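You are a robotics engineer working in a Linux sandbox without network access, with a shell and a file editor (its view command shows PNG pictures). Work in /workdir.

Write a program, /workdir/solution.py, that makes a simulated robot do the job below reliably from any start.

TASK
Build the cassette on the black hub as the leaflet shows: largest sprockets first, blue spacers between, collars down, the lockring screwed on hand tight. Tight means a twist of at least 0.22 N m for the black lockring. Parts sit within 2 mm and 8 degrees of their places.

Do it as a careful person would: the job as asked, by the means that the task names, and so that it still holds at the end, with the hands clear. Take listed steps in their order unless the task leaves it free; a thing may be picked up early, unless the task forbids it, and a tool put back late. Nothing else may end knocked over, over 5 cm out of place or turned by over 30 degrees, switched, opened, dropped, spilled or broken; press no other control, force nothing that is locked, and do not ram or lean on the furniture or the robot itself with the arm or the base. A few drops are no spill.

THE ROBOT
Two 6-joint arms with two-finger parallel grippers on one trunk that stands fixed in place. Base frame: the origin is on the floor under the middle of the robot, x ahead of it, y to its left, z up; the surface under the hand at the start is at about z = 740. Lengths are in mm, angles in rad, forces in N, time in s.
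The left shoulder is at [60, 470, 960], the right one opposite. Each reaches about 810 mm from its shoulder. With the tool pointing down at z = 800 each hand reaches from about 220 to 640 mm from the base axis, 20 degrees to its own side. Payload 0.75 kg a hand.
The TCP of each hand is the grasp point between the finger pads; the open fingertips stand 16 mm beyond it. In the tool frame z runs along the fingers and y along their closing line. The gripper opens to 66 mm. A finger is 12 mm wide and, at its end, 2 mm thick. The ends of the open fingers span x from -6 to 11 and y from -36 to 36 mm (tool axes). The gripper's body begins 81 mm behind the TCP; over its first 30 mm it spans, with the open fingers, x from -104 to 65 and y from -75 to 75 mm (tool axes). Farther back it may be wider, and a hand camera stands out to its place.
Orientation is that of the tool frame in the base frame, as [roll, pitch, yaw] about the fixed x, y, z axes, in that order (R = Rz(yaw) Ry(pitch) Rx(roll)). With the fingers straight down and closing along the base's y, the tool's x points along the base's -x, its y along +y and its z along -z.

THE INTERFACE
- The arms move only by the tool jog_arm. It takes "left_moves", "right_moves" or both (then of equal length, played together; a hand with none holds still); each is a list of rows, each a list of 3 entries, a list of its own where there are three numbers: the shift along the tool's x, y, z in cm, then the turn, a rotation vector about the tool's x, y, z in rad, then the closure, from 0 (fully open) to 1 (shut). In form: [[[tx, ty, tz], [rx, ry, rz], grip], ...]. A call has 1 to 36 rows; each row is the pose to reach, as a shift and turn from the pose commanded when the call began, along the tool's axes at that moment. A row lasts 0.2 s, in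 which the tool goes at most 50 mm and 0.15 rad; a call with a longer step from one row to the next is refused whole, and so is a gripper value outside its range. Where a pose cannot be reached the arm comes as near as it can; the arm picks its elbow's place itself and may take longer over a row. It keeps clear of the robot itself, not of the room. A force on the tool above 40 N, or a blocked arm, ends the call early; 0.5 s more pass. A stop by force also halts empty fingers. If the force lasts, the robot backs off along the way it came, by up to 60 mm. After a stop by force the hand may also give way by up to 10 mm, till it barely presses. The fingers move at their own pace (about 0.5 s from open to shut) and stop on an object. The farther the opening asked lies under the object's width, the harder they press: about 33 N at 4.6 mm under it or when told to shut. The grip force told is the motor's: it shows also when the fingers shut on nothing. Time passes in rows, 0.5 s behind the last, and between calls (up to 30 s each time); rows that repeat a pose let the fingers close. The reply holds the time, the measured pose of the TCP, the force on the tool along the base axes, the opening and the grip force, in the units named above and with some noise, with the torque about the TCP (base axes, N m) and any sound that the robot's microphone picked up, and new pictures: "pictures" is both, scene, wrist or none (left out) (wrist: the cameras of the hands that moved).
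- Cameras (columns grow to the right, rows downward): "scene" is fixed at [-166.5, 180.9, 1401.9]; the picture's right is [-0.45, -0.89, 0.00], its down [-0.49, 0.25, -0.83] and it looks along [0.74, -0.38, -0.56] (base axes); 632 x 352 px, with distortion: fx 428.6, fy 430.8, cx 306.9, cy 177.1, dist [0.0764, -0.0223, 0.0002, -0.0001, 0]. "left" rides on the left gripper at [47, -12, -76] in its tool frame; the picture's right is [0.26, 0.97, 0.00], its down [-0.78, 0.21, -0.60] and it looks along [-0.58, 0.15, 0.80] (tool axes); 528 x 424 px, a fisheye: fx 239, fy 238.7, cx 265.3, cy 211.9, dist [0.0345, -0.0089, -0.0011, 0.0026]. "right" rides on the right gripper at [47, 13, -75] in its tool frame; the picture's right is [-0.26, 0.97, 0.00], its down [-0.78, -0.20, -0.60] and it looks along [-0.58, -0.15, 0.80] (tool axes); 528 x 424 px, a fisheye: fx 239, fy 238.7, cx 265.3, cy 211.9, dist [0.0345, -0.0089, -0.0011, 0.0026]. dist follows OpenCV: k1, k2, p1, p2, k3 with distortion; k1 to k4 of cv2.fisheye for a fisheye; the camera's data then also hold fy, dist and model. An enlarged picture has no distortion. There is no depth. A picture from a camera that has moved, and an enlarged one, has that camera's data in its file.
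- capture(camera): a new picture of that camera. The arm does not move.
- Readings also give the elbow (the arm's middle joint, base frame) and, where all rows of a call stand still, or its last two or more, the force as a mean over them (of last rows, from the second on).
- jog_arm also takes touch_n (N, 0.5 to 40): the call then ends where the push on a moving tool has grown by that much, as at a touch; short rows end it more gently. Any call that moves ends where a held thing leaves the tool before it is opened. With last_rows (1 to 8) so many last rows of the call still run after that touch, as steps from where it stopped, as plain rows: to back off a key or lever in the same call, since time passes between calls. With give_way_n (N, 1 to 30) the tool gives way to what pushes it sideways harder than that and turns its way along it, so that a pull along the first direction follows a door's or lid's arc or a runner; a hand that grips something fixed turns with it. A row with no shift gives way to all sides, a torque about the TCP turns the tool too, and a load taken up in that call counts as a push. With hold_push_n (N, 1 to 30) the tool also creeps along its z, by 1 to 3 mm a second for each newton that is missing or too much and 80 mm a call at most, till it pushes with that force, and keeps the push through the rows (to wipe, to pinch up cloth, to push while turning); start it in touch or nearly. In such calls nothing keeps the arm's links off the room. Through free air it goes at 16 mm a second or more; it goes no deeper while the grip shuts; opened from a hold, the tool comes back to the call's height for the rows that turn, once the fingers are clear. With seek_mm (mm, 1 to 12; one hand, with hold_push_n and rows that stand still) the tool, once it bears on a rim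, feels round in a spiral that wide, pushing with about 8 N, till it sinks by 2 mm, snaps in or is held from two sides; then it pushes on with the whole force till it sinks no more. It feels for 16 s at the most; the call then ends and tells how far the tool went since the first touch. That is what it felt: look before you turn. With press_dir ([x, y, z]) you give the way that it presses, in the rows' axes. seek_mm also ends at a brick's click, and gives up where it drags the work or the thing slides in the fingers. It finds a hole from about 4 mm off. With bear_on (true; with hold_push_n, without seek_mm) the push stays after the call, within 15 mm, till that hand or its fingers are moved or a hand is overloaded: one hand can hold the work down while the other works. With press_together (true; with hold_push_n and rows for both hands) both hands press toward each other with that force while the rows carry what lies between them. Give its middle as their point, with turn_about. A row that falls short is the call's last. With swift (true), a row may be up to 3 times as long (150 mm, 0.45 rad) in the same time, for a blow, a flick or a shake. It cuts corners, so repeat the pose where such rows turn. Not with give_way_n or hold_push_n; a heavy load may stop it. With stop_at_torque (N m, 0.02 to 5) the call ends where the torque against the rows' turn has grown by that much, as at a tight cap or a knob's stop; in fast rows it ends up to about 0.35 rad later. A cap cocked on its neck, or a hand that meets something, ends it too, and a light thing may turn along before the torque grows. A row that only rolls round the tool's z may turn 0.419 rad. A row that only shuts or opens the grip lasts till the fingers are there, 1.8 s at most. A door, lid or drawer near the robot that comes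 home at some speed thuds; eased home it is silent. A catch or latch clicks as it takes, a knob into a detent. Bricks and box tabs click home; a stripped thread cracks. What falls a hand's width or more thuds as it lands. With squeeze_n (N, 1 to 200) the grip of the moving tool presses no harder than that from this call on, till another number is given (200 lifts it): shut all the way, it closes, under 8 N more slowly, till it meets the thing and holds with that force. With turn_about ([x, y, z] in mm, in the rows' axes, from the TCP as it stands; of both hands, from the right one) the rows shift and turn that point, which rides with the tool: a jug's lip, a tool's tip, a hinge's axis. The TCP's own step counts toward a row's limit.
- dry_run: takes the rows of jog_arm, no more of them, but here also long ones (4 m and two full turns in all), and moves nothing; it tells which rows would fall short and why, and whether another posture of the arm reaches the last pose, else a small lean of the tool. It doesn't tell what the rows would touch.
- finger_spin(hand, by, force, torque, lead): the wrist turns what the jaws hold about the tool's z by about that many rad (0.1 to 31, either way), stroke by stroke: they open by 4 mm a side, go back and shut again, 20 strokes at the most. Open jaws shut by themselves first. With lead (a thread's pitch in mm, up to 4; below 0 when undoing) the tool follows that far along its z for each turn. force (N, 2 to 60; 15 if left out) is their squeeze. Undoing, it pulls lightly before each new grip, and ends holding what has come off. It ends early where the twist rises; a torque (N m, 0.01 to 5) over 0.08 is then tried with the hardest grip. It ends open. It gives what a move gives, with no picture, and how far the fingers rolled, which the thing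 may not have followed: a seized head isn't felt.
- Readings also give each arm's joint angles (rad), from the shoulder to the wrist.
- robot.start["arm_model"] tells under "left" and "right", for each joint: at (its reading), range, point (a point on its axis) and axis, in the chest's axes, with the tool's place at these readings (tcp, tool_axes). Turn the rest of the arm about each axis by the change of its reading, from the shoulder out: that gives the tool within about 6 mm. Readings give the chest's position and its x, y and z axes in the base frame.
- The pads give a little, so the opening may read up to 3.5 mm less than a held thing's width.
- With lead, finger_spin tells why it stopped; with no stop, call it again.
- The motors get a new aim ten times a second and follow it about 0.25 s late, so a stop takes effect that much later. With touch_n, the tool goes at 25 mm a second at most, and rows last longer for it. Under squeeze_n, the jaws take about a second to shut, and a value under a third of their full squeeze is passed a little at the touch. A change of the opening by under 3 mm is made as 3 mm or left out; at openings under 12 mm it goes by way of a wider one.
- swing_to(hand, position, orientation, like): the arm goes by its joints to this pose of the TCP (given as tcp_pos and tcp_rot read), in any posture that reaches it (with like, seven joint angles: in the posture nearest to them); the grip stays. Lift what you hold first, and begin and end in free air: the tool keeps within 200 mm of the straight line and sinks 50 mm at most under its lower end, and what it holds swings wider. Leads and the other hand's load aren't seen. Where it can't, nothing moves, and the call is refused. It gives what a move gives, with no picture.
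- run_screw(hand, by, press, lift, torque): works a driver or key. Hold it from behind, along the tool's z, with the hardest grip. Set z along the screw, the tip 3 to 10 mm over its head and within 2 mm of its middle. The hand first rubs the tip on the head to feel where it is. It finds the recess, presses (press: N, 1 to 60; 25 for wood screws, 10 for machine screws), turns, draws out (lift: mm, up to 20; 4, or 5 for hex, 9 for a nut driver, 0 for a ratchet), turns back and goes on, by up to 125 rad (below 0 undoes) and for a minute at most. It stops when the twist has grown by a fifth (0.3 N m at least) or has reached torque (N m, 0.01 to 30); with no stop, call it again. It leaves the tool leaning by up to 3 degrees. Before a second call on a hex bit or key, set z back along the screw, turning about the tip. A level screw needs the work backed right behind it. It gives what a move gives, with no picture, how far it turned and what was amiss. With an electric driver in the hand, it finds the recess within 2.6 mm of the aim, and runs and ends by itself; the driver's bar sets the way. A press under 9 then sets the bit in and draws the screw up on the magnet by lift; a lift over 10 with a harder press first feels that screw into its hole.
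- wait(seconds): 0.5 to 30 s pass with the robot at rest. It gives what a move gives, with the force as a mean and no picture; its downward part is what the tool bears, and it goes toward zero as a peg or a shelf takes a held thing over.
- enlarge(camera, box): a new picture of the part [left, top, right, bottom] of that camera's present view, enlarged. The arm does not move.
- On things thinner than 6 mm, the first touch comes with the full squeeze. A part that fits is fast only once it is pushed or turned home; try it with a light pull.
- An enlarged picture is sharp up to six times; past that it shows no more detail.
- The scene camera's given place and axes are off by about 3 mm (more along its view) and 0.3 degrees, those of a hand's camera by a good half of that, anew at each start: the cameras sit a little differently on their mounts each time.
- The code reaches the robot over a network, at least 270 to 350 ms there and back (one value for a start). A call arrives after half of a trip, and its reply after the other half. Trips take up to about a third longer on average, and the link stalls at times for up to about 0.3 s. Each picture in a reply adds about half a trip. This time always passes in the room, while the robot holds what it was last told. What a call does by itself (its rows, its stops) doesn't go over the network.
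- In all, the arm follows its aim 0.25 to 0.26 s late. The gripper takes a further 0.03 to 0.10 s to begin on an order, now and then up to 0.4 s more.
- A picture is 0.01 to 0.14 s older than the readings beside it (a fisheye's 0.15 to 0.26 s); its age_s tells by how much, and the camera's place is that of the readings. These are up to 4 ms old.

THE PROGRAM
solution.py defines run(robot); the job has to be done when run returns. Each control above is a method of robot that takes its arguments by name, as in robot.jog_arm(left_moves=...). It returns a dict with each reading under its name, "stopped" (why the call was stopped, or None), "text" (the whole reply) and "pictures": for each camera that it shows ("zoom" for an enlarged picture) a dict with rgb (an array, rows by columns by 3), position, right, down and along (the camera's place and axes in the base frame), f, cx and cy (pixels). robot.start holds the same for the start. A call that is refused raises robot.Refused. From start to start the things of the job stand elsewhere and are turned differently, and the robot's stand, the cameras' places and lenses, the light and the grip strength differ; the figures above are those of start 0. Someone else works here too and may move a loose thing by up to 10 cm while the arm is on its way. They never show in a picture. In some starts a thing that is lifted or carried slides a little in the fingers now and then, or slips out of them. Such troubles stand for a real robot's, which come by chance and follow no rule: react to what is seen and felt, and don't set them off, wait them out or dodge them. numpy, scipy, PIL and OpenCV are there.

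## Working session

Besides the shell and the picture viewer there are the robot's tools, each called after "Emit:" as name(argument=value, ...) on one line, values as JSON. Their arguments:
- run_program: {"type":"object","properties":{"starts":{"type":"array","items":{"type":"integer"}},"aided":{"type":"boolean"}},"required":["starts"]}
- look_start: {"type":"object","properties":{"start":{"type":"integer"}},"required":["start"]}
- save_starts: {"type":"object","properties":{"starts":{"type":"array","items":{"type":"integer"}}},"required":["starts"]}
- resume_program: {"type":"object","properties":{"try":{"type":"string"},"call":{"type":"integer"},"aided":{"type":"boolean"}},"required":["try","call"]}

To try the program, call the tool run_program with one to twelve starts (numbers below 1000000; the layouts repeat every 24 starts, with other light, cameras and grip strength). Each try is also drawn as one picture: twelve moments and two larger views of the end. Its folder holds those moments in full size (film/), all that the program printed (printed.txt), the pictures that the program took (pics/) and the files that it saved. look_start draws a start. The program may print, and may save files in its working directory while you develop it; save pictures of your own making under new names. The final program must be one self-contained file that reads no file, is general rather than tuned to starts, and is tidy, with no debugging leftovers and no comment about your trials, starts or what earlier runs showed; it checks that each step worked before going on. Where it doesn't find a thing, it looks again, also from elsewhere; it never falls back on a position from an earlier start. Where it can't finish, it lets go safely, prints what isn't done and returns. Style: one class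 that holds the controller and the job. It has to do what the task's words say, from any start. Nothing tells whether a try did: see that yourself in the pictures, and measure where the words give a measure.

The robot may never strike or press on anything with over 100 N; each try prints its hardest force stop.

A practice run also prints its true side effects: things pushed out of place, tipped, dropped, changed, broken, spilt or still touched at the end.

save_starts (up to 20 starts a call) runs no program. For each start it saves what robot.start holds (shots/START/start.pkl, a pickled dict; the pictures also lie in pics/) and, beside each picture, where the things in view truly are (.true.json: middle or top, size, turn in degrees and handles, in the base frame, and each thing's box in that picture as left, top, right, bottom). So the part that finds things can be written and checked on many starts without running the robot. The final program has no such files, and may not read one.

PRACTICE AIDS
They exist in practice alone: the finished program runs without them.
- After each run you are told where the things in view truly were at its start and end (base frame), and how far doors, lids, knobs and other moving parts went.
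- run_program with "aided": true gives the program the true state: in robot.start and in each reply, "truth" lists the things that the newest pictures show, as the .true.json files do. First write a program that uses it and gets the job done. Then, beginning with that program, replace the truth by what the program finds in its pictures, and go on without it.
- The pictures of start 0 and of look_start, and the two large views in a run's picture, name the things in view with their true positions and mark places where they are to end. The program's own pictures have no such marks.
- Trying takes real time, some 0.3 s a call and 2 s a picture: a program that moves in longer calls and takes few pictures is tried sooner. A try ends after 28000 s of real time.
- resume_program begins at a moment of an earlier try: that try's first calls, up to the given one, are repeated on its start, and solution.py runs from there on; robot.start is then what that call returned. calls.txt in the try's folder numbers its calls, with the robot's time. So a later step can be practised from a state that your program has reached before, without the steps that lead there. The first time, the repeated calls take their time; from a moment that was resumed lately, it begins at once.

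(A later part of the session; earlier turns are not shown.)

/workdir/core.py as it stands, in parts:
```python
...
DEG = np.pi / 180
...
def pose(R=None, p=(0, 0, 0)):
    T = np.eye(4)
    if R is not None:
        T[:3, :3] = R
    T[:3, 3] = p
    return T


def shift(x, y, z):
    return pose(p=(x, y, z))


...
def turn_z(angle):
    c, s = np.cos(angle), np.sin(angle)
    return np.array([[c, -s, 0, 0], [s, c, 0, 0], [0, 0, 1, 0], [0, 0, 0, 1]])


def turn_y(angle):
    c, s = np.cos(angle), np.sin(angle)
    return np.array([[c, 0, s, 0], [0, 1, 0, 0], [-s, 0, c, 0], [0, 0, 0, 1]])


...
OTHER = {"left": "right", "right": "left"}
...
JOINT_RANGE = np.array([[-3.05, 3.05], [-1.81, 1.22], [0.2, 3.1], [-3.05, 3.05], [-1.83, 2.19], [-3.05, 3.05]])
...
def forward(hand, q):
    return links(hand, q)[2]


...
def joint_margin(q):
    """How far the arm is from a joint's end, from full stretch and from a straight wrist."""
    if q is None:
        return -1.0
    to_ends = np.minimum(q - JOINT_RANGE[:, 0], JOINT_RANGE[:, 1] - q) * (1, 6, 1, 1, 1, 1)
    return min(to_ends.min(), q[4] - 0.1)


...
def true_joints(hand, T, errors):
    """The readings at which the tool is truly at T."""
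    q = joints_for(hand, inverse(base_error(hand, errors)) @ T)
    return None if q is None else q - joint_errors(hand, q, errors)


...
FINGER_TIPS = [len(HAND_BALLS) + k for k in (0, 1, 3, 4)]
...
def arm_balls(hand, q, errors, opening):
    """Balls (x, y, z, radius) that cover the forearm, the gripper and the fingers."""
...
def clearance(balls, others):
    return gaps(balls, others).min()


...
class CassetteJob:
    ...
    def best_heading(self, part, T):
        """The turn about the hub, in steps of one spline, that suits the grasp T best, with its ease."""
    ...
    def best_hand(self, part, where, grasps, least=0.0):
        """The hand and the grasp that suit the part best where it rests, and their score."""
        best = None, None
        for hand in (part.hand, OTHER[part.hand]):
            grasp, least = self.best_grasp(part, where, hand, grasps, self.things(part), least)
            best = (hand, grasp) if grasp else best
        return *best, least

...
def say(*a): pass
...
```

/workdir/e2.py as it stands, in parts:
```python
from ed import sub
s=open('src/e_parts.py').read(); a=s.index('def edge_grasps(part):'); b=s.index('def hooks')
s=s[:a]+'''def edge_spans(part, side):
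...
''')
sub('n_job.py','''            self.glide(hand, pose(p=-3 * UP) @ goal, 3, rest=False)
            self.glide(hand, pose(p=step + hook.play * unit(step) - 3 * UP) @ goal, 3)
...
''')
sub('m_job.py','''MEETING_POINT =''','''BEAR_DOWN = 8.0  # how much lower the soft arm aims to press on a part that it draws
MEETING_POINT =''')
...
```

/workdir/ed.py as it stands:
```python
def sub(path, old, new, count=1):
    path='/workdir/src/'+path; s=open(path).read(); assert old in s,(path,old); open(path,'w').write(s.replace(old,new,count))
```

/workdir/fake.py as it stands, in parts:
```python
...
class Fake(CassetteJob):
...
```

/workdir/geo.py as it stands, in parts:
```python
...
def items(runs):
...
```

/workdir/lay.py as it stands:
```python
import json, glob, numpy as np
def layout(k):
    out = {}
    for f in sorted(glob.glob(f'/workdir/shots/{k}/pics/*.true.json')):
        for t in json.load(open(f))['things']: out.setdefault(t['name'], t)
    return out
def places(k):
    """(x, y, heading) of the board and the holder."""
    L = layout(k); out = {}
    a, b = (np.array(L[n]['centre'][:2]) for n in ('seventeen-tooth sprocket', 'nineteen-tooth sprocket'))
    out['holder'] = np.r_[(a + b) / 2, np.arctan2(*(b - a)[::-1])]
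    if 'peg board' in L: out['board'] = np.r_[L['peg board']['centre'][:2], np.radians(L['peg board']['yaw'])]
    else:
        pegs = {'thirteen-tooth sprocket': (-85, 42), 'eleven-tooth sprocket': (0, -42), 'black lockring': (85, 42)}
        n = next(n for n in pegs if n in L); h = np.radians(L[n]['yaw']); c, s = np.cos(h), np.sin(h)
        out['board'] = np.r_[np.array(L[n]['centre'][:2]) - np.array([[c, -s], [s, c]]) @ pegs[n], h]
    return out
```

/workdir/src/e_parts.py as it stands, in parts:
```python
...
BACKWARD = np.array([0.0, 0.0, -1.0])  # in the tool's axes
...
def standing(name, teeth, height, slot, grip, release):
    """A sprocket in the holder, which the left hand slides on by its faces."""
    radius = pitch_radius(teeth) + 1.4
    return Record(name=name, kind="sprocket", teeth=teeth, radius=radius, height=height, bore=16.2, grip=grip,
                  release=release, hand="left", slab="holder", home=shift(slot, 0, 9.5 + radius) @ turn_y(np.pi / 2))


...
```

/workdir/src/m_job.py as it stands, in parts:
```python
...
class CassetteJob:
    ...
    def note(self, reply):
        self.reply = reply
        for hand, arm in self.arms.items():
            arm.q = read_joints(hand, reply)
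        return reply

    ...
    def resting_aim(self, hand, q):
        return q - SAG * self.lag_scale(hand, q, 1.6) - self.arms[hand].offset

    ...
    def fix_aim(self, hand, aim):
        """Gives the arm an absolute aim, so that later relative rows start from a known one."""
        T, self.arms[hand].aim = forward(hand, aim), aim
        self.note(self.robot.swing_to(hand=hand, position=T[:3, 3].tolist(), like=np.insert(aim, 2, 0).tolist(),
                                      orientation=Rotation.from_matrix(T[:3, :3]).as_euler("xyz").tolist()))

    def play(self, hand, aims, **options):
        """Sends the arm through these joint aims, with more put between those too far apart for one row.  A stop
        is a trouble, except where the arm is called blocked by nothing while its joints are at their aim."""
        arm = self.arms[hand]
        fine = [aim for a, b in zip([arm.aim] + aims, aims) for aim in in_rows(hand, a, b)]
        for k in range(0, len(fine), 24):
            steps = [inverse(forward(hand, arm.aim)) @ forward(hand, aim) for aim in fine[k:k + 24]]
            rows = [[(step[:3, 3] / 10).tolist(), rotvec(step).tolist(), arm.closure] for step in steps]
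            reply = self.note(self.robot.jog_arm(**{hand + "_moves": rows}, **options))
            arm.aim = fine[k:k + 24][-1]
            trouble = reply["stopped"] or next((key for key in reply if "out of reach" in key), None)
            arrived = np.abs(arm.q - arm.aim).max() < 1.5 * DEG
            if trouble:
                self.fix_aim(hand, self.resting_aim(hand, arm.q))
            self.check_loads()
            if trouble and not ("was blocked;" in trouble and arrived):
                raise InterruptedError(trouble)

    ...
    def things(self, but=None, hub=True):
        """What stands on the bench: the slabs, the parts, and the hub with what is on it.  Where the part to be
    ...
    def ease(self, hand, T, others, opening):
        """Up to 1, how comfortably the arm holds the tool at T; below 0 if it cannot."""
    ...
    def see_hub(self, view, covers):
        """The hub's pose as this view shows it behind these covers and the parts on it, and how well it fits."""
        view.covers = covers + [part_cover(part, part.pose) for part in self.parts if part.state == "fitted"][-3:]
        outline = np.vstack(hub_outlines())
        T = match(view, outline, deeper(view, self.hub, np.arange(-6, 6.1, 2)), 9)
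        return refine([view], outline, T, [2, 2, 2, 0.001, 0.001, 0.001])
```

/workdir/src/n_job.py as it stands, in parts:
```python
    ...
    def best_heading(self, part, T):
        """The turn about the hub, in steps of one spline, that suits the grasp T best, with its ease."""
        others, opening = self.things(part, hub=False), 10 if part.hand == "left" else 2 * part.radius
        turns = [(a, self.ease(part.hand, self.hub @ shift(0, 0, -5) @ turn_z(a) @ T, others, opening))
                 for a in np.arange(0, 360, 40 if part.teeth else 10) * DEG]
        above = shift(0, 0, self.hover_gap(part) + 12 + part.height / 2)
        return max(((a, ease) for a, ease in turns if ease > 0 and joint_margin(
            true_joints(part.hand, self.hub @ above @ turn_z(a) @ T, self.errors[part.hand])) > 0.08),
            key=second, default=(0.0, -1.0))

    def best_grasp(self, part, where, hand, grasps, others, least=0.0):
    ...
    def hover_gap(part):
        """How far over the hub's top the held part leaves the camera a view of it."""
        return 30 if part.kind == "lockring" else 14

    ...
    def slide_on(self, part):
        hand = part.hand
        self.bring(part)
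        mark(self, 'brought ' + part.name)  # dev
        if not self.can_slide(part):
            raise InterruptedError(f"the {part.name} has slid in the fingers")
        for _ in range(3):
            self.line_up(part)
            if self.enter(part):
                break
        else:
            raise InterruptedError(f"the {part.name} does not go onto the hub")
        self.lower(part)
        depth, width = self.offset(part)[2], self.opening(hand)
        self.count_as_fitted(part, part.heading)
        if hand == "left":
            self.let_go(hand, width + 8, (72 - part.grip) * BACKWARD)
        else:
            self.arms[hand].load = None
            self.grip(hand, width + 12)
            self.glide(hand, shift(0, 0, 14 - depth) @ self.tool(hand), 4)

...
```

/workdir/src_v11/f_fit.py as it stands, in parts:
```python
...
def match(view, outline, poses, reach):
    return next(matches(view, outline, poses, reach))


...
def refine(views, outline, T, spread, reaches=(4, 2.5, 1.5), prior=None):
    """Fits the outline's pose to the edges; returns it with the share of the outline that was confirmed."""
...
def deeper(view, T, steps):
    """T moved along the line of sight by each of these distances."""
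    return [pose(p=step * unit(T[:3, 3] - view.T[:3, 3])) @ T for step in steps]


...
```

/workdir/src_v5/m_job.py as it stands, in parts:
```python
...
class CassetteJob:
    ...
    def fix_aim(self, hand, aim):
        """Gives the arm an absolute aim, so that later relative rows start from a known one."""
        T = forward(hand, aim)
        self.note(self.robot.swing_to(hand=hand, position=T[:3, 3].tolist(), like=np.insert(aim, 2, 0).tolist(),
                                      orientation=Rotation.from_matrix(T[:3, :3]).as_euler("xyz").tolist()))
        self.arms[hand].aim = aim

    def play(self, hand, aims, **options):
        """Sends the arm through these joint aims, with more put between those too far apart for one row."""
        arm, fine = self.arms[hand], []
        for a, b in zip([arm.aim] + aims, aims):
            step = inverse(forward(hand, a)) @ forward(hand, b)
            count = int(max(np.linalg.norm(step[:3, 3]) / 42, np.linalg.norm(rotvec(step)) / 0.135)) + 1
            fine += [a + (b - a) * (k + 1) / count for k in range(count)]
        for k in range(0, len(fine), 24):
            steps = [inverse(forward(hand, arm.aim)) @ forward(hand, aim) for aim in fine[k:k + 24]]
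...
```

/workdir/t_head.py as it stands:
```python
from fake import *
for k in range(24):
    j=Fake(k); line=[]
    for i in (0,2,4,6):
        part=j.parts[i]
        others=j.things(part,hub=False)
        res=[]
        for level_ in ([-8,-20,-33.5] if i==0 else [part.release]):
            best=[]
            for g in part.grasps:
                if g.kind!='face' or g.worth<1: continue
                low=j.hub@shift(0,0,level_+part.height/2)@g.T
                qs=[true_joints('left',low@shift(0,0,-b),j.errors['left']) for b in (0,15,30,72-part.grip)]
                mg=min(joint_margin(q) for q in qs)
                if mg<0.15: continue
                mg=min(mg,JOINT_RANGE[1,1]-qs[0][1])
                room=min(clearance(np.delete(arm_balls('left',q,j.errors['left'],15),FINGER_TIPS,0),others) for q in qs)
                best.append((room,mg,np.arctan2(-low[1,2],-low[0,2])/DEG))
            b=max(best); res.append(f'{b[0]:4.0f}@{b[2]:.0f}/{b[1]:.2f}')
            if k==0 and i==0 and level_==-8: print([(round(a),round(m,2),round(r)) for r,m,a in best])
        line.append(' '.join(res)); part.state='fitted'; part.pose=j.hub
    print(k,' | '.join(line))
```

```bash
cd /workdir && cp -r src src_v12 && python3 - <<'EOF'
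from ed import sub
sub('m_job.py','''        T, self.arms[hand].aim = forward(hand, aim), aim
        self.note(self.robot.swing_to(hand=hand, position=T[:3, 3].tolist(), like=np.insert(aim, 2, 0).tolist(),
                                      orientation=Rotation.from_matrix(T[:3, :3]).as_euler("xyz").tolist()))
''','''        T = forward(hand, aim)
        self.note(self.robot.swing_to(hand=hand, position=T[:3, 3].tolist(), like=np.insert(aim, 2, 0).tolist(),
                                      orientation=Rotation.from_matrix(T[:3, :3]).as_euler("xyz").tolist()))
        self.arms[hand].aim = aim

    def regain_aims(self, stopped):
        """A stop makes both arms aim at where they stand.  This one is to rest there, the other as it did before."""
        aims = {stopped: self.resting_aim(stopped, self.arms[stopped].q), OTHER[stopped]: self.arms[OTHER[stopped]].aim}
        for arm in self.arms.values():
            arm.aim = arm.q
        for hand, aim in aims.items():
            self.fix_aim(hand, aim)
''')
sub('m_job.py','''            arrived = np.abs(arm.q - arm.aim).max() < 1.5 * DEG
            if trouble:
                self.fix_aim(hand, self.resting_aim(hand, arm.q))
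''','''            arrived = np.abs(self.resting_aim(hand, arm.q) - arm.aim).max() < 2.5 * DEG
            if trouble:
                say('  STOP', hand, trouble, (self.resting_aim(hand, arm.q) - arm.aim) / DEG)  # dev
                self.regain_aims(hand)
''')
sub('n_job.py','''        others, opening = self.things(part, hub=False), 10 if part.hand == "left" else 2 * part.radius
        turns = [(a, self.ease(part.hand, self.hub @ shift(0, 0, -5) @ turn_z(a) @ T, others, opening))
                 for a in np.arange(0, 360, 40 if part.teeth else 10) * DEG]
        above = shift(0, 0, self.hover_gap(part) + 12 + part.height / 2)
        return max(((a, ease) for a, ease in turns if ease > 0 and joint_margin(
            true_joints(part.hand, self.hub @ above @ turn_z(a) @ T, self.errors[part.hand])) > 0.08),
            key=second, default=(0.0, -1.0))
''','''        hand, others, turns = part.hand, self.things(part, hub=False), []
        above = shift(0, 0, self.hover_gap(part) + 12 + part.height / 2)
        depth, opening, backs = ((part.release + part.height / 2, 15, (0, 22, part.withdrawal)) if hand == "left" else
                                 (-5, 2 * part.radius, [0]))
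        for angle in np.arange(0, 360, 40 if part.teeth else 10) * DEG:
            turned = self.hub @ turn_z(angle)
            if joint_margin(true_joints(hand, turned @ above @ T, self.errors[hand])) > 0.08:
                poses = [turned @ shift(0, 0, depth) @ T @ pose(p=back * BACKWARD) for back in backs]
                turns.append((angle, min(self.ease(hand, U, others, opening) for U in poses)))
        return max((option for option in turns if option[1] > 0), key=second, default=(0.0, -1.0))
''')
sub('n_job.py','(72 - part.grip) * BACKWARD','part.withdrawal * BACKWARD')
sub('e_parts.py','''                  release=release, hand="left", slab="holder", home=shift(slot, 0, 9.5 + radius) @ turn_y(np.pi / 2))''',
'''                  release=release, withdrawal=72 - grip, hand="left", slab="holder",
                  home=shift(slot, 0, 9.5 + radius) @ turn_y(np.pi / 2))''')
sub('m_job.py','''        T = match(view, outline, deeper(view, self.hub, np.arange(-6, 6.1, 2)), 9)
        return refine([view], outline, T, [2, 2, 2, 0.001, 0.001, 0.001])
''','''        guesses = [match(view, outline, deeper(view, self.hub, depths), 9) for depths in ((-2, 0, 2), (-6, -4), (4, 6))]
        return max((refine([view], outline, T, [2, 2, 2, 0.001, 0.001, 0.001]) for T in guesses), key=second)
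''')
EOF
python3 build.py; cat t_c115.py; cat src/f_fit.py src/d_bench.py src/g_spot.py
```

```text
from lib import *
import pickle,glob,sys
run=sys.argv[1]; D=load(run); st=pickle.load(open(f'runs/{run}/state_{sys.argv[2]}.pkl','rb'))
j=CassetteJob.__new__(CassetteJob); vars(j).update(st)
for n,(name,k,r) in enumerate(D.log,1):
    if int(sys.argv[3])<=n<=int(sys.argv[4]) and 'left_tcp_pos' in r:
        q=read_joints('left',r); B=arm_balls('left',q,j.errors['left'],r['left_opening'])
        out=[]
        for p in j.parts[1:]:
            if p.slab=='holder':
                pb=part_balls(p,p.pose); d=cdist(B[:,:3],pb[:,:3])-pb[:,3]-B[:,3:]
                out.append((p.name[:2],round(d.min(),1),int(d.min(1).argmin())))
        T=true_tool('left',q,j.errors['left'])
        print(n,T[:3,3],'y',T[:3,1],'z',T[:3,2],r['left_opening'],r['left_gripper_force'],r['left_moment'],out)


# ---------------------------------------------------------------- finding a known outline in a picture

def edge_maps(view, step):
    """For eight directions, how clearly an edge of that direction shows in the picture, shrunk by step."""
    small, free = (cv2.resize(image, None, fx=1 / step, fy=1 / step, interpolation=cv2.INTER_AREA)
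                   for image in (view.rgb, view.free))
    gx, gy = (cv2.Sobel(np.sqrt(small + 0.05), -1, *order) for order in ((1, 0), (0, 1)))
    strength = [np.linalg.norm(np.cos(a) * gx + np.sin(a) * gy, axis=-1) for a in np.arange(8) * np.pi / 8]
    clear = [np.maximum(strength[k] - strength[(k + 4) % 8], 0) for k in range(8)]
    floor = 0.05 + 2 * np.median(strength[0])
    maps = [(c / (c + floor)).astype(np.float32) for c in clear]
    return free * np.array([cv2.GaussianBlur(m, (0, 0), 0.8) - cv2.GaussianBlur(m, (0, 0), 5) for m in maps])


def in_sight(view, outline, T):
    """Those points of the outline at T that face the camera, lie in the picture and are not covered."""
    sight = unit(carry(inverse(T), view.T[:3, 3]) - outline[:, 0])
    outline = outline[np.einsum("nij,nj->ni", outline[:, 2:], sight).max(1) > 0.1]
    points = carry(T, outline[:, 0])
    free = sample(view.free, project(view, points)) > 0.99
    for cover in view.covers:
        eye, local = carry(inverse(cover.T), view.T[:3, 3]), carry(inverse(cover.T), points)
        share = (np.array(cover.levels)[:, None] - eye[2]) / (local[:, 2] - eye[2])
        radius = np.linalg.norm((eye + share[..., None] * (local - eye))[..., :2], axis=-1)
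        free &= ((share > 1) | (radius < cover.inner) | (radius > cover.outer)).all(0)
    return outline[free]


def matches(view, outline, poses, reach, step=2):
    """These poses, each shifted across the line of sight by up to reach mm to where it fits best; the best first."""
    if step not in view.maps:
        view.maps[step] = edge_maps(view, step)
    distance = np.linalg.norm(poses[0][:3, 3] - view.T[:3, 3])
    span = int(reach * view.focal[0] / distance / step) + 1
    padded = np.pad(view.maps[step], ((0, 0), (span, span + 1), (span, span + 1)))
    windows = np.lib.stride_tricks.sliding_window_view(padded, (2 * span + 1,) * 2, (1, 2))
    found = []
    for T in poses:
        seen = in_sight(view, outline, T)
        pixels, normals = edge_normals(view, carry(T, seen[:, 0]), seen[:, 1] @ T[:3, :3].T)
        column, row = ((pixels + 0.5) / step).astype(int).T
        direction = np.round(np.arctan2(normals[:, 1], normals[:, 0]) * 8 / np.pi).astype(int) % 8
        score = windows[direction, row, column].sum(0) / (len(seen) + 0.1 * len(outline))
        found.append((score.max(), T, np.array(np.unravel_index(score.argmax(), score.shape))[::-1] - span))
    across = view.T[:3, :2].T
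    for _, T, offset in sorted(found, key=lambda entry: -entry[0]):
        slope = project(view, T[:3, 3] + across) - project(view, T[:3, 3])
        yield pose(p=np.linalg.solve(slope.T, step * offset) @ across) @ T


def match(view, outline, poses, reach):
    return next(matches(view, outline, poses, reach))


def outline_edges(view, outline, T, reach):
    """The edges in the picture that lie within reach pixels of the outline at T."""
    seen = in_sight(view, outline, T)
    pixels, normals = edge_normals(view, carry(T, seen[:, 0]), seen[:, 1] @ T[:3, :3].T)
    offsets = np.arange(-reach - 1.5, reach + 1.51, 0.5)
    line, along = pixels[:, None] + normals[:, None] * offsets[:, None], normals[:, None, ::-1] * (1, -1)
    left, right = sample(view.rgb, line - along), sample(view.rgb, line + along)
    rgb = (left + right) / 2
    strength = np.linalg.norm(rgb[:, 4:] - rgb[:, :-4], axis=-1)
    straight = np.linalg.norm(left - right, axis=-1)[:, 2:-2] < 0.6 * strength
    offset, peak = peaks(strength, offsets[2:-2], straight, reach)
    return Record(points=seen[:, 0], pixels=pixels + normals * offset[:, None], normals=normals, seen=peak > 0.035)


def refine(views, outline, T, spread, reaches=(4, 2.5, 1.5), prior=None):
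    """Fits the outline's pose to the edges; returns it with the share of the outline that was confirmed."""
    prior = T if prior is None else prior
    x = np.r_[(inverse(prior) @ T)[:3, 3], rotvec(inverse(prior) @ T)]
    for reach in reaches:
        found = [outline_edges(view, outline, nudged(prior, x), reach) for view in views]

        def residual(x):
            return np.concatenate([edge_misses(view, carry(nudged(prior, x), edges.points), edges)
                                   for view, edges in zip(views, found)])

        x = solve(residual, x, np.array(spread, float), 0.3 + reach / 4, rounds=2)
    count = sum(len(edges.points) for edges in found)
    return nudged(prior, x), (np.abs(residual(x)) < 0.8).sum() / (count + 0.1 * len(outline) * len(views))


def deeper(view, T, steps):
    """T moved along the line of sight by each of these distances."""
    return [pose(p=step * unit(T[:3, 3] - view.T[:3, 3])) @ T for step in steps]


def find_part(view, part, guesses, reach, twist, spread):
    """The part's pose in this view, within reach mm and twist degrees of one of the guesses, and how well it fits."""
    side = 1 if (view.T[:3, 3] - guesses[0][:3, 3]) @ guesses[0][:3, 2] > 0 else -1
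    outlines = part_outlines(part.kind, part.teeth, side)
    whole = np.vstack(outlines)
    twists = np.arange(-twist, twist + 0.1) * DEG if part.teeth else [0]
    if part.teeth and twist >= 20:
        rough = [match(view, outline, [T @ turn_z(a) for T in guesses for a in angles], reach)
                 for outline, angles in ((outlines[0], twists[::2]), (outlines[1], twists[::2] * 9 / part.teeth))]
        guesses = [rough[0] @ turn_z(k * 40 * DEG) for k in range(9)]
        guesses += [rough[1] @ turn_z(k * 2 * np.pi / part.teeth) for k in range(part.teeth)]
        T = match(view, whole, guesses, 1)
        T = match(view, whole, [U @ turn_z(a * DEG) for U in deeper(view, T, range(-4, 5, 2)) for a in (-1, 0, 1)], 1)
    else:
        T = match(view, whole, [T @ turn_z(a) for T in guesses for a in twists], reach)
    return refine([view], whole, T, np.r_[spread, 0.05 * bool(part.teeth)])


# ---------------------------------------------------------------- the boards and the hub's foot on the bench

SLABS = {"board": Record(length=236.6, width=144.2, height=7.5, colour="wood"),
         "holder": Record(length=210.7, width=100.5, height=6.6, colour="wood"),
         "foot": Record(length=118.3, width=88.0, height=6.5, colour="blue")}
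SHADED_EDGE = 3.0  # the lowest millimetres of a slab's side are too dark to show its colour


def slab_pose(place):
    return shift(place[0], place[1], TABLE_Z) @ turn_z(place[2])


def slab_outline(slab, eye):
    """Points and tangents of a slab's outline as seen from eye, in the slab's own frame."""
    points, tangents = [], []
    for k in range(4):
        out, along = level(k * np.pi / 2), level((k + 1) * np.pi / 2)
        depth, span = (slab.length, slab.width) if k % 2 == 0 else (slab.width, slab.length)
        t = np.linspace(-0.46, 0.46, 20)[:, None] * span
        points.append(out * depth / 2 + along * t + UP * (slab.height if eye @ out < depth / 2 else SHADED_EDGE))
        tangents.append(np.tile(along, (len(t), 1)))
    return np.vstack(points), np.vstack(tangents)


def slab_edges(view, name, place, reach):
    T = slab_pose(place)
    points, tangents = slab_outline(SLABS[name], carry(inverse(T), view.T[:3, 3]))
    edges = colour_edges(view, carry(T, points), tangents @ T[:3, :3].T, SLABS[name].colour, reach)
    edges.points = points
    return edges


def rectangle_match(evidence, slab, step):
    """For each pixel of a map, the best score and heading of the slab lying there with a free rim around it."""
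    ticks = np.arange(-round(0.7 * slab.length / step), round(0.7 * slab.length / step) + 1) * step
    x, y = np.meshgrid(ticks, ticks)
    best, heading = np.full(evidence.shape, -9, np.float32), np.zeros(evidence.shape)
    for angle in np.arange(-180, 0, 4) * DEG:
        u, v = x * np.cos(angle) + y * np.sin(angle), y * np.cos(angle) - x * np.sin(angle)
        outside = np.maximum(np.abs(u) - slab.length / 2, np.abs(v) - slab.width / 2)
        inner, rim = outside < -3, (outside > 3) & (outside < 18)
        kernel = inner / inner.sum() - 0.5 * rim / rim.sum()
        score = cv2.filter2D(evidence, -1, kernel.astype(np.float32), borderType=cv2.BORDER_CONSTANT)
        heading[score > best] = angle
        best = np.maximum(best, score)
    return best, heading


def find_slabs(views):
    """Rough places (x, y, heading) of the slabs that these views show, by name."""
    half, step = 500, 4.0
    centre = shift(450, -100, TABLE_Z + 7)
    maps = [plane_image(view, centre, half, step) for view in views]
    grey = [(m.mean(-1) > 0.45) & (np.abs(tint(m, "wood")) < 0.3) for m in maps]
    evidence = {colour: np.clip(sum((tint(m, colour) > 0.45) * (m.mean(-1) > 0.08) - 0.7 * g
                                    for m, g in zip(maps, grey)), -0.7, 1).astype(np.float32)
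                for colour in ("wood", "blue")}
    ticks = np.arange(len(maps[0])) * step - half
    x, y = np.meshgrid(ticks + centre[0, 3], ticks + centre[1, 3])
    found = {}
    for name, slab in SLABS.items():
        score, heading = rectangle_match(evidence[slab.colour], slab, step)
        for other in found.values():
            distance = np.hypot(x - other[0], y - other[1])
            score[(distance < 150) if slab.colour == "wood" else (distance > 400)] = -9
        k = np.unravel_index(np.argmax(score), score.shape)
        if score[k] > 0.45:
            found[name] = np.array([x[k], y[k], heading[k]])
    return found


def align_view(view, places):
    """Turns a view whose direction is some degrees off till the slabs cover their colours."""
    grid = np.array([(u, v, 0) for u in np.linspace(-0.46, 0.46, 12) for v in np.linspace(-0.45, 0.45, 7)])
    grey = (view.rgb.mean(-1) > 0.45) & (np.abs(tint(view.rgb, "wood")) < 0.3)
    layers = [(cv2.GaussianBlur((tint(view.rgb, SLABS[name].colour) > 0.45) - grey.astype(np.float32), (0, 0), 2),
               carry(slab_pose(place), grid * (SLABS[name].length, SLABS[name].width, 0)))
              for name, place in places.items()]
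    tries = [view.T @ turn(np.array([a, b, c]) * DEG)
             for a in np.arange(-9, 9.1, 1.5) for b in np.arange(-9, 9.1, 1.5) for c in np.arange(-6, 6.1, 2)]
    view.T = max(tries, key=lambda T: sum(sample(image, project(view, points, T)).sum() for image, points in layers))


def fit_slab(view, name, place):
    """Refines a slab's place in a view whose own place is known."""
    for reach in (10, 6, 3):
        edges = slab_edges(view, name, place, reach)
        place = place + solve(lambda x: edge_misses(view, carry(slab_pose(place + x), edges.points), edges),
                              np.zeros(3), np.array([20, 20, 0.2]), 0.4 + reach / 5)
    return place


def adjust_bench(views, places, errors, reaches):
    """Fits the arms' errors and the slabs' places to the outlines in all views; returns the outline points seen."""
    names, hands = list(places), sorted({view.hand for view in views})
    size = len(ERROR_MEAN)
    start = np.array([places[name] for name in names])
    spread = np.r_[np.tile(ERROR_SPREAD, len(hands)), np.tile([60, 60, 0.3], len(names))]
    x = np.r_[np.concatenate([errors[hand] - ERROR_MEAN for hand in hands]), np.zeros(start.size)]

    def unpack(x):
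        return ({hand: ERROR_MEAN + x[k * size:(k + 1) * size] for k, hand in enumerate(hands)},
                dict(zip(names, start + x[len(hands) * size:].reshape(-1, 3))))

    def residual(x):
        arm_errors, slab_places = unpack(x)
        misses = []
        for view, found in zip(views, measured):
            T = true_camera(view, arm_errors[view.hand])
            misses += [edge_misses(view, carry(slab_pose(slab_places[name]), edges.points), edges, T)
                       for name, edges in found.items()]
        return np.concatenate(misses)

    for reach in reaches:
        measured = [{name: slab_edges(view, name, places[name], reach) for name in names} for view in views]
        x = solve(residual, x, spread, 0.4 + reach / 5, rounds=1)
        for known, fitted in zip((errors, places), unpack(x)):
            known.update(fitted)
        for view in views:
            view.T = true_camera(view, errors[view.hand])
    return [{name: int((np.abs(edge_misses(view, carry(slab_pose(places[name]), edges.points), edges)) < 1).sum())
             for name, edges in found.items()} for view, found in zip(views, measured)]


def front_plate(part, side):
    """The teeth and the level of the plate that shows best from this side."""
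    return (24, -part.rim) if part.teeth == 30 and side > 0 else (part.teeth, part.rim)


def rough_outline(part, side):
    """A part's outline about its front plate, without the features that depend on the turn of its splines."""
    if part.teeth:
        return np.vstack([teeth_outline(front_plate(part, side)[0], [(0, side)]), circle(16.8, [(0, side)], True)])
    return part_outlines(part.kind, 0, side)[0] - np.outer((1, 0, 0, 0), part.rim * UP)


def levelled(T):
    axis = np.cross(T[:3, 2], UP) * np.sign(T[2, 2])
    return pose(turn(unit(axis) * np.arccos(min(abs(T[2, 2]), 1)))[:3, :3] @ T[:3, :3], T[:3, 3])


def facing(view, T):
    return T if (view.T[:3, 3] - T[:3, 3]) @ T[:3, 2] > 0 else T @ TURN_OVER


def colour_fits(view, part, T):
    """Whether the part's face at T has the right colour."""
    ring = ((part.bore + 1 + min(part.radius, 21)) / 2 * level(np.arange(36) * 10 * DEG) + UP * part.height / 2)
    rgb = sample(view.rgb, project(view, carry(facing(view, T), ring)), 1.0)
    blue, dark = np.mean(tint(rgb, "blue") > 1) > 0.5, np.mean(rgb.max(1) < 0.6) > 0.5
    return {"spacer": blue, "lockring": dark and not blue, "sprocket": not blue}[part.kind]


def either_side(view, part, T, share):
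    """The pose T and its fit or, if that fits clearly better, the same with the part turned over."""
    if part.height < 3:
        return T, share
    over = T @ shift(0, 0, part.rim) @ TURN_OVER @ shift(0, 0, -part.rim)
    over, other = find_part(view, part, deeper(view, over, (-2, 0, 2)), 2, 20, [3, 3, 3, 0.05, 0.05])
    return (over, other) if other > share + 0.05 else (T, share)


def close_in(view, part, guess):
    """The part's pose and its fit, from a guess of its front plate that may be off and the wrong side up."""
    tilts = [np.array([a, b, 0]) * DEG for a in range(-10, 11, 5) for b in range(-10, 11, 5)]
    fits = []
    for side, flip in ((1, np.eye(4)), (-1, TURN_OVER))[:1 + (part.height > 3)]:
        outline, T = rough_outline(part, side), facing(view, guess) @ flip
        teeth, middle = front_plate(part, side)
        twists = np.array([-2, 0, 2]) * np.pi / 3 / teeth if teeth else [0]
        for size in (1.0, 0.5):
            depths = [U for start in (T, levelled(T)) for U in deeper(view, start, size * np.arange(-15, 16, 3))]
            T = match(view, outline, [U @ turn_z(size * a) for U in depths for a in twists], 8 * size)
            T = match(view, outline, [T @ turn(size * tilt) for tilt in tilts], 2)
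        fits.append(find_part(view, part, [T @ shift(0, 0, -middle)], 2, 20, [3, 3, 3, 0.05, 0.05]))
    T, share = either_side(view, part, *max(fits, key=second))
    edge_on = abs(T[:3, 2] @ unit(T[:3, 3] - view.T[:3, 3])) < 0.2
    sunk = T[2, 3] - part.radius * np.hypot(*T[:2, 2]) < TABLE_Z - 9
    return T, share if colour_fits(view, part, T) and not edge_on and not sunk else 0.0


def mirrored(view, T):
    """The other pose in which a flat ring at T has the same outline."""
    return pose(turn(np.pi * unit(T[:3, 3] - view.T[:3, 3]))[:3, :3] @ T[:3, :3] @ turn_z(np.pi)[:3, :3], T[:3, 3])


def spot(view, part, point, reach):
    """The part's pose and its fit, if it rests in any way within reach mm of this point of a surface."""
    eye, guesses = view.T[:3, 3], []
    for k in np.arange(0.5, 170):
        tilt = np.arccos(1 - k / 170) if k > 1 else 0.0
        for lift in (2, 14):
            height = part.radius * np.sin(tilt) + lift
            centre = eye + (point + 15 * UP - eye) * (eye[2] - point[2] - height) / (eye[2] - point[2] - 15)
            T = facing(view, pose(p=centre) @ turn_z(2.4 * k) @ turn_y(tilt))
            if T[:3, 2] @ unit(eye - centre) > 0.3:
                guesses += [T @ turn_z(2 * np.pi / 3 * n / max(part.teeth, 1)) for n in range(3 if part.teeth else 1)]
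    view.maps[4] = edge_maps(view, 4)
    unmasked = Record(**{**vars(view), "free": np.ones_like(view.free)})
    fits = []
    for side, flip in ((1, np.eye(4)), (-1, TURN_OVER))[:1 + (part.teeth == 30)]:
        tried = []
        for T in islice(matches(unmasked, rough_outline(part, side), [T @ flip for T in guesses], reach, 4), 150):
            if all(np.linalg.norm(T[:2, 3] - U[:2, 3]) > 12 or T[:3, 2] @ U[:3, 2] < 0.9 for U in tried):
                tried.append(T)
        fits += [close_in(view, part, T) for T in tried[:3 if part.teeth == 30 else 7]]
    return max(fits, key=second)
```

```bash
cd /workdir && nproc && (for k in 0 6 12 18; do (python3 fake.py $k $((k+1)) $((k+2)) $((k+3)) $((k+4)) $((k+5)) > /tmp/fake_$k.txt 2>&1 &) ; done; sleep 1; while pgrep -f fake.py >/dev/null; do sleep 2; done) ; cat /tmp/fake_0.txt /tmp/fake_6.txt /tmp/fake_12.txt /tmp/fake_18.txt | grep -E "==|FAIL|tooth|cluster|rows|lacks" | grep -vE "13-tooth|11-tooth" | cut -c1-170
```

```text
2
== layout 0 [416.5   56.    -1.31] [ 457.   -287.     -1.71]
   sprocket cluster   carry 533 grasp left face True 0.0 1.0 0.47 0.22 24.43
   21-tooth sprocket  carry 586 grasp left face True 0.0 1.0 0.8 0.32 36.89
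   19-tooth sprocket  carry 380 grasp left face True 0.0 1.0 0.21 0.24 21.69
   17-tooth sprocket  carry 515 grasp left face True 0.0 1.0 0.87 0.34 40.44
   15-tooth sprocket  carry 486 grasp left face True 0.0 1.0 0.57 0.35 38.62
   rows 2327 cpu 16
== layout 1 [459.    53.5   -2.07] [ 465.  -334.    -1.5]
   sprocket cluster   carry 398 grasp left face True 0.0 1.0 0.71 0.2 23.09
   21-tooth sprocket  carry 366 grasp left face True 0.0 1.0 0.6 0.28 31.88
   19-tooth sprocket  carry 336 grasp left face True 0.0 1.0 0.44 0.34 37.18
   17-tooth sprocket  carry 510 grasp left face True 0.0 1.0 0.71 0.33 37.71
   15-tooth sprocket  carry 445 grasp left face True 0.0 1.0 0.69 0.34 39.15
   rows 2323 cpu 15
== layout 2 [427.    76.    -1.36] [ 543.03 -363.72   -1.5 ]
   sprocket cluster   carry 374 grasp left face True 0.0 1.0 0.56 0.24 26.88
   21-tooth sprocket  carry 428 grasp left face True 0.0 1.0 0.82 0.32 37.59
   19-tooth sprocket  carry 526 grasp left face True 0.0 1.0 0.34 0.34 36.19
   17-tooth sprocket  carry 518 grasp left face True 0.0 1.0 0.89 0.34 40.55
   15-tooth sprocket  carry 536 grasp left face True 0.0 1.0 0.68 0.34 39.05
   rows 2209 cpu 15
== layout 3 [516.5   84.5   -1.49] [ 511.47 -340.7    -1.06]
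   sprocket cluster   carry 409 grasp left face True 0.0 1.0 0.5 0.29 31.61
   21-tooth sprocket  carry 402 grasp left face True 0.0 1.0 0.69 0.34 38.71
   19-tooth sprocket  carry 387 grasp left face True 0.0 1.0 0.28 0.34 30.43
   17-tooth sprocket  carry 506 grasp left face True 0.0 1.0 0.8 0.34 39.62
   15-tooth sprocket  carry 435 grasp left face True 0.0 1.0 0.54 0.35 38.41
   rows 2287 cpu 14
== layout 4 [409.  -10.5  -2.2] [ 431.   -285.     -1.94]
   sprocket cluster   carry 446 grasp left face True 0.0 1.0 0.53 0.18 20.01
   21-tooth sprocket  carry 339 grasp left face True 0.0 1.0 0.56 0.3 32.83
   19-tooth sprocket  carry 477 grasp left face True 0.0 1.0 0.46 0.3 32.4
   17-tooth sprocket  carry 512 grasp left face True 0.0 1.0 0.65 0.34 38.59
   15-tooth sprocket  carry 446 grasp left face True 0.0 1.0 0.71 0.34 39.26
   rows 2354 cpu 16
== layout 5 [423.5   68.5   -2.12] [ 613.6  -294.24   -1.22]
   sprocket cluster   carry 435 grasp left face True 0.0 1.0 0.67 0.2 22.92
   21-tooth sprocket  carry 497 grasp left face True 0.0 1.0 0.91 0.29 34.06
   19-tooth sprocket  carry 592 grasp left face True 0.0 1.0 0.5 0.34 37.55
   17-tooth sprocket  carry 511 grasp left face True 0.0 1.0 0.86 0.33 38.7
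   15-tooth sprocket  carry 411 grasp left face True 0.0 1.0 0.57 0.34 38.3
   rows 2262 cpu 14
== layout 6 [408.5    3.5   -1.91] [ 540.06 -293.28   -1.29]
   sprocket cluster   carry 428 grasp left face True 0.0 1.0 0.54 0.24 26.76
   21-tooth sprocket  carry 444 grasp left face True 0.0 1.0 0.67 0.32 36.6
   19-tooth sprocket  carry 369 grasp left face True 0.0 1.0 0.46 0.31 33.48
   17-tooth sprocket  carry 497 grasp left face True 0.0 1.0 0.67 0.34 38.73
   15-tooth sprocket  carry 351 grasp left face True 0.0 1.0 0.63 0.35 39.04
   rows 2325 cpu 16
== layout 7 [502.5   91.    -1.79] [ 513.03 -355.72   -1.5 ]
   sprocket cluster   carry 383 grasp left face True 0.0 1.0 0.59 0.29 32.13
   21-tooth sprocket  carry 532 grasp left face True 0.0 1.0 0.5 0.34 37.4
   19-tooth sprocket  carry 354 grasp left face True 0.0 1.0 0.57 0.34 38.03
   17-tooth sprocket  carry 552 grasp left face True 0.0 1.0 0.64 0.34 38.48
   15-tooth sprocket  carry 469 grasp left face True 0.0 1.0 0.7 0.34 39.24
   rows 2292 cpu 16
== layout 8 [480.    90.5   -1.47] [ 494.06 -324.48   -1.61]
   sprocket cluster   carry 308 grasp left face True 0.0 1.0 0.58 0.29 32.06
   21-tooth sprocket  carry 403 grasp left face True 0.0 1.0 0.76 0.34 39.19
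   19-tooth sprocket  carry 384 grasp left face True 0.0 1.0 0.37 0.34 36.71
   17-tooth sprocket  carry 376 grasp left face True 0.0 1.0 0.8 0.34 39.92
   15-tooth sprocket  carry 322 grasp left face True 0.0 1.0 0.61 0.35 38.9
   rows 2310 cpu 15
== layout 9 [459.5   86.    -1.21] [ 392.   -188.     -1.33]
   sprocket cluster   carry 393 grasp left face True 0.0 1.0 0.4 0.29 31.03
   21-tooth sprocket  carry 453 grasp left face True 0.0 1.0 0.73 0.34 38.97
   19-tooth sprocket  carry 607 grasp left face True 0.0 1.0 0.15 0.23 15.16
   17-tooth sprocket  carry 521 grasp left face True 0.0 1.0 0.85 0.34 40.25
   15-tooth sprocket  carry 542 grasp left face True 0.0 1.0 0.58 0.34 38.36
   rows 2297 cpu 15
== layout 10 [495.    70.    -1.28] [ 403.4 -262.    -1.4]
   sprocket cluster   carry 389 grasp left face True 0.0 1.0 0.31 0.29 30.53
   21-tooth sprocket  carry 598 grasp left face True 0.0 1.0 0.66 0.34 38.19
   19-tooth sprocket  carry 1040 grasp right face True 0.0 1.0 0.41 None 8.17|meeting left face True 1.0 0.77 0.34 0.43 [ 64.46  11.25 101.79 -25.66  34.12 -61.27]
   17-tooth sprocket  carry 535 grasp left face True 0.0 1.0 0.78 0.34 39.43
   15-tooth sprocket  carry 398 grasp left face True 0.0 1.0 0.41 0.35 37.53
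   rows 2452 cpu 28
== layout 11 [481.5   85.5   -1.44] [ 494.   -312.     -1.85]
   sprocket cluster   carry 377 grasp left face True 0.0 1.0 0.54 0.29 31.83
   21-tooth sprocket  carry 350 grasp left face True 0.0 1.0 0.73 0.34 39.01
   19-tooth sprocket  carry 351 grasp left face True 0.0 1.0 0.32 0.34 34.54
   17-tooth sprocket  carry 371 grasp left face True 0.0 1.0 0.8 0.34 39.94
   15-tooth sprocket  carry 333 grasp left face True 0.0 1.0 0.58 0.35 38.68
   rows 2323 cpu 7
== layout 12 [429.5  122.    -1.75] [ 445.  -298.    -1.8]
   sprocket cluster   carry 490 grasp left face True 0.0 1.0 0.76 0.29 33.09
   21-tooth sprocket  carry 496 grasp left face True 0.0 1.0 0.96 0.33 38.96
   19-tooth sprocket  carry 500 grasp left face True 0.0 1.0 0.77 0.34 39.09
   17-tooth sprocket  carry 479 grasp left face True 0.0 1.0 0.95 0.33 39.29
   15-tooth sprocket  carry 542 grasp left face True 0.0 1.0 0.75 0.35 39.92
   rows 2375 cpu 17
== layout 13 [444.    90.    -1.05] [ 527.   -317.     -1.31]
   sprocket cluster   carry 486 grasp left face True 0.0 1.0 0.4 0.29 31.02
   21-tooth sprocket  carry 459 grasp left face True 0.0 1.0 0.77 0.34 39.27
   19-tooth sprocket  carry 456 grasp right face True 0.0 1.0 0.47 None 9.45|meeting left face True 1.0 0.52 0.34 0.41 [  74.11   39.93   55.35  -37.22   91.91 -143.95]
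   17-tooth sprocket  carry 487 grasp left face True 0.0 1.0 0.9 0.34 40.6
   15-tooth sprocket  carry 493 grasp left face True 0.0 1.0 0.57 0.35 38.62
   rows 2396 cpu 27
== layout 14 [420.5   93.5   -0.95] [ 489.   -333.     -1.12]
   sprocket cluster   carry 527 grasp left face True 0.0 1.0 0.49 0.29 31.55
   21-tooth sprocket  carry 463 grasp left face True 0.0 1.0 0.84 0.34 39.7
   19-tooth sprocket  carry 386 grasp left face True 0.0 1.0 0.13 0.32 13.93
   17-tooth sprocket  carry 491 grasp left face True 0.0 1.0 0.91 0.34 40.71
   15-tooth sprocket  carry 495 grasp left face True 0.0 1.0 0.63 0.35 39.09
   rows 2258 cpu 14
== layout 15 [493.   70.5  -1.2] [ 397.   -309.     -0.96]
   sprocket cluster   carry 398 grasp left face True 0.0 1.0 0.23 0.29 24.07
   21-tooth sprocket  carry 533 grasp left face True 0.0 1.0 0.64 0.34 38.02
   19-tooth sprocket  carry 2474 grasp right face True 0.0 1.0 0.37 None 7.47|meeting left face True 1.0 0.69 0.34 0.43 [ 38.64  25.57 123.63 127.13  66.41  78.54]
   17-tooth sprocket  carry 521 grasp left face True 0.0 1.0 0.71 0.34 39.33
   15-tooth sprocket  carry 588 grasp left face True 0.0 1.0 0.42 0.34 37.29
   rows 2486 cpu 32
== layout 16 [424.5   99.5   -1.71] [ 573.06 -334.57   -1.99]
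   sprocket cluster   carry 434 grasp left face True 0.0 1.0 0.74 0.27 30.96
   21-tooth sprocket  carry 459 grasp left face True 0.0 1.0 0.86 0.32 37.82
   19-tooth sprocket  carry 507 grasp left face True 0.0 1.0 0.69 0.34 38.5
   17-tooth sprocket  carry 463 grasp left face True 0.0 1.0 0.96 0.33 39.39
   15-tooth sprocket  carry 540 grasp left face True 0.0 1.0 0.73 0.35 39.73
   rows 2273 cpu 8
== layout 17 [450.   83.   -1.8] [ 428.   -237.     -0.94]
   sprocket cluster   carry 408 grasp left face True 0.0 1.0 0.74 0.27 30.92
   21-tooth sprocket  carry 520 grasp left face True 0.0 1.0 0.7 0.32 36.83
   19-tooth sprocket  carry 295 grasp left face True 0.0 1.0 0.63 0.34 38.45
   17-tooth sprocket  carry 508 grasp left face True 0.0 1.0 0.88 0.33 38.83
   15-tooth sprocket  carry 477 grasp left face True 0.0 1.0 0.74 0.34 39.48
   rows 2337 cpu 8
== layout 18 [517.    93.5   -1.43] [ 395.   -224.     -1.33]
   sprocket cluster   carry 380 grasp left face True 0.0 1.0 0.49 0.29 31.54
   21-tooth sprocket  carry 354 grasp left face True 0.0 1.0 0.69 0.34 38.71
   19-tooth sprocket  carry 371 grasp left face True 0.0 1.0 0.25 0.32 26.53
   17-tooth sprocket  carry 513 grasp left face True 0.0 1.0 0.82 0.34 39.7
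   15-tooth sprocket  carry 440 grasp left face True 0.0 1.0 0.53 0.35 38.37
   rows 2320 cpu 15
== layout 19 [450.5   30.    -2.16] [ 390.   -296.     -2.04]
   sprocket cluster   carry 418 grasp left face True 0.0 1.0 0.62 0.15 16.7
   21-tooth sprocket  carry 431 grasp left face True 0.0 1.0 0.62 0.25 27.63
   19-tooth sprocket  carry 402 grasp left face True 0.0 1.0 0.38 0.34 36.72
   17-tooth sprocket  carry 507 grasp left face True 0.0 1.0 0.63 0.33 37.23
   15-tooth sprocket  carry 438 grasp left face True 0.0 1.0 0.71 0.34 39.29
   rows 2346 cpu 15
== layout 20 [450.5 119.5  -1.3] [ 557.   -325.     -1.64]
   sprocket cluster   carry 386 grasp left face True 0.0 1.0 0.61 0.29 32.24
   21-tooth sprocket  carry 482 grasp left face True 0.0 1.0 0.85 0.34 39.77
   19-tooth sprocket  carry 493 grasp left face True 0.0 1.0 0.45 0.34 36.89
   17-tooth sprocket  carry 498 grasp left face True 0.0 1.0 0.89 0.34 40.54
   15-tooth sprocket  carry 536 grasp left face True 0.0 1.0 0.74 0.34 39.47
   rows 2211 cpu 15
== layout 21 [451.    87.    -1.25] [ 435.   -334.     -1.75]
   sprocket cluster   carry 389 grasp left face True 0.0 1.0 0.46 0.29 31.37
   21-tooth sprocket  carry 445 grasp left face True 0.0 1.0 0.76 0.34 39.17
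   19-tooth sprocket  carry 525 grasp left face True 0.0 1.0 0.23 0.34 24.32
   17-tooth sprocket  carry 521 grasp left face True 0.0 1.0 0.87 0.34 40.4
   15-tooth sprocket  carry 540 grasp left face True 0.0 1.0 0.62 0.34 38.65
   rows 2279 cpu 15
== layout 22 [434.5   57.5   -1.32] [ 536.   -355.     -1.06]
   sprocket cluster   carry 337 grasp left face True 0.0 1.0 0.46 0.2 22.08
   21-tooth sprocket  carry 387 grasp left face True 0.0 1.0 0.76 0.3 34.04
   19-tooth sprocket  carry 462 grasp left face True 0.0 1.0 0.18 0.19 18.98
   17-tooth sprocket  carry 515 grasp left face True 0.0 1.0 0.83 0.34 40.16
   15-tooth sprocket  carry 538 grasp left face True 0.0 1.0 0.59 0.34 38.42
   rows 2183 cpu 14
== layout 23 [462.   93.   -1.4] [ 500.   -361.     -2.22]
   sprocket cluster   carry 379 grasp left face True 0.0 1.0 0.57 0.29 32.0
   21-tooth sprocket  carry 358 grasp left face True 0.0 1.0 0.76 0.34 39.22
   19-tooth sprocket  carry 354 grasp left face True 0.0 1.0 0.35 0.34 36.58
   17-tooth sprocket  carry 485 grasp left face True 0.0 1.0 0.84 0.34 40.22
   15-tooth sprocket  carry 522 grasp left face True 0.0 1.0 0.67 0.34 39.01
   rows 2269 cpu 15
```

```bash
cd /workdir && cat > t_head2.py <<'EOF'
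from fake import *
import sys
for k in map(int,sys.argv[1:]):
    j=Fake(k); line=[]
    for i in (0,2,4,6,7):
        part=j.parts[i]
        hand,g,sc=j.best_hand(part,part.pose,part.grasps)
        if hand=='left':
            a,e=j.best_heading(part,g.T)
            others=j.things(part,hub=False)
            low=j.hub@turn_z(a)@shift(0,0,part.release+part.height/2)@g.T
            qs=[true_joints('left',low@shift(0,0,-b),j.errors['left']) for b in (0,22,part.withdrawal)]
            mg=[min(joint_margin(q),JOINT_RANGE[1,1]-q[1]) for q in qs]
            room=min(clearance(np.delete(arm_balls('left',q,j.errors['left'],15),FINGER_TIPS,0),others) for q in qs)
            line.append(f'{np.arctan2(-low[1,2],-low[0,2])/DEG:.0f} r{room:.0f} m{mg[0]:.2f}/{mg[2]:.2f} h{g.here:.2f} e{e:.2f}')
            if k==0 and i==0: print([np.round(q/DEG) for q in qs], JOINT_RANGE/DEG)
        part.state='fitted'; part.pose=j.hub
    print(k,' | '.join(line))
EOF
python3 t_head2.py 0 1 4 9 19 22; python3 t_head.py | head -3
```

```text
[array([ 41.,  59.,  71., 134.,  51., -57.]), array([ 40.,  56.,  78., 135.,  54., -59.]), array([ 38.,  53.,  84., 135.,  57., -61.])] [[-174.75  174.75]
 [-103.71   69.9 ]
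 [  11.46  177.62]
 [-174.75  174.75]
 [-104.85  125.48]
 [-174.75  174.75]]
0 105 r4 m0.20/0.29 h0.47 e0.22 | 110 r6 m0.27/0.37 h0.80 e0.32 | 155 r47 m0.21/0.31 h0.21 e0.24 | 140 r33 m0.30/0.34 h0.87 e0.34 | 140 r37 m0.30/0.34 h0.57 e0.35
1 155 r16 m0.17/0.26 h0.71 e0.20 | 150 r5 m0.25/0.34 h0.60 e0.28 | 140 r40 m0.30/0.34 h0.44 e0.34 | 140 r42 m0.30/0.34 h0.71 e0.33 | 115 r36 m0.30/0.38 h0.69 e0.34
4 150 r3 m0.20/0.30 h0.53 e0.18 | 150 r11 m0.25/0.34 h0.56 e0.30 | 150 r12 m0.25/0.35 h0.46 e0.30 | 115 r27 m0.30/0.38 h0.65 e0.34 | 115 r48 m0.30/0.38 h0.71 e0.34
9 140 r24 m0.25/0.33 h0.40 e0.29 | 140 r31 m0.30/0.34 h0.73 e0.34 | 135 r49 m0.17/0.16 h0.14 e0.18 | 140 r58 m0.30/0.34 h0.85 e0.34 | 115 r36 m0.30/0.38 h0.58 e0.34
19 160 r4 m0.12/0.21 h0.62 e0.15 | 100 r9 m0.20/0.30 h0.62 e0.25 | 140 r33 m0.30/0.34 h0.38 e0.34 | 140 r35 m0.30/0.34 h0.63 e0.33 | 115 r38 m0.30/0.38 h0.71 e0.34
22 155 r11 m0.17/0.26 h0.46 e0.20 | 150 r10 m0.25/0.34 h0.76 e0.30 | 95 r26 m0.16/0.25 h0.18 e0.19 | 140 r37 m0.30/0.34 h0.83 e0.34 | 115 r36 m0.30/0.38 h0.59 e0.34
[(90, np.float64(0.11), 21), (90, np.float64(0.11), 28), (95, np.float64(0.17), 30), (95, np.float64(0.17), 27), (100, np.float64(0.22), 23), (100, np.float64(0.22), 23), (105, np.float64(0.26), 17), (105, np.float64(0.26), 17), (110, np.float64(0.29), 11), (110, np.float64(0.29), 11), (115, np.float64(0.31), 5), (115, np.float64(0.31), 5), (120, np.float64(0.2), 1), (120, np.float64(0.2), 1), (135, np.float64(0.16), -9), (135, np.float64(0.16), -9), (140, np.float64(0.31), -7), (140, np.float64(0.31), -7), (145, np.float64(0.29), -4), (145, np.float64(0.29), -4), (150, np.float64(0.26), 3), (150, np.float64(0.26), 3), (155, np.float64(0.23), 11), (155, np.float64(0.23), 11), (160, np.float64(0.18), 19), (160, np.float64(0.18), 19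), (165, np.float64(0.12), 29), (165, np.float64(0.12), 29), (170, np.float64(0.04), 38), (170, np.float64(0.04), 38)]
0   38@170/0.04   25@95/0.14   21@95/0.11 |   36@170/0.03 |   47@160/0.17 |   49@160/0.17
1   41@170/0.04   36@165/0.09   29@165/0.06 |   37@165/0.11 |   52@155/0.21 |   54@155/0.22
```

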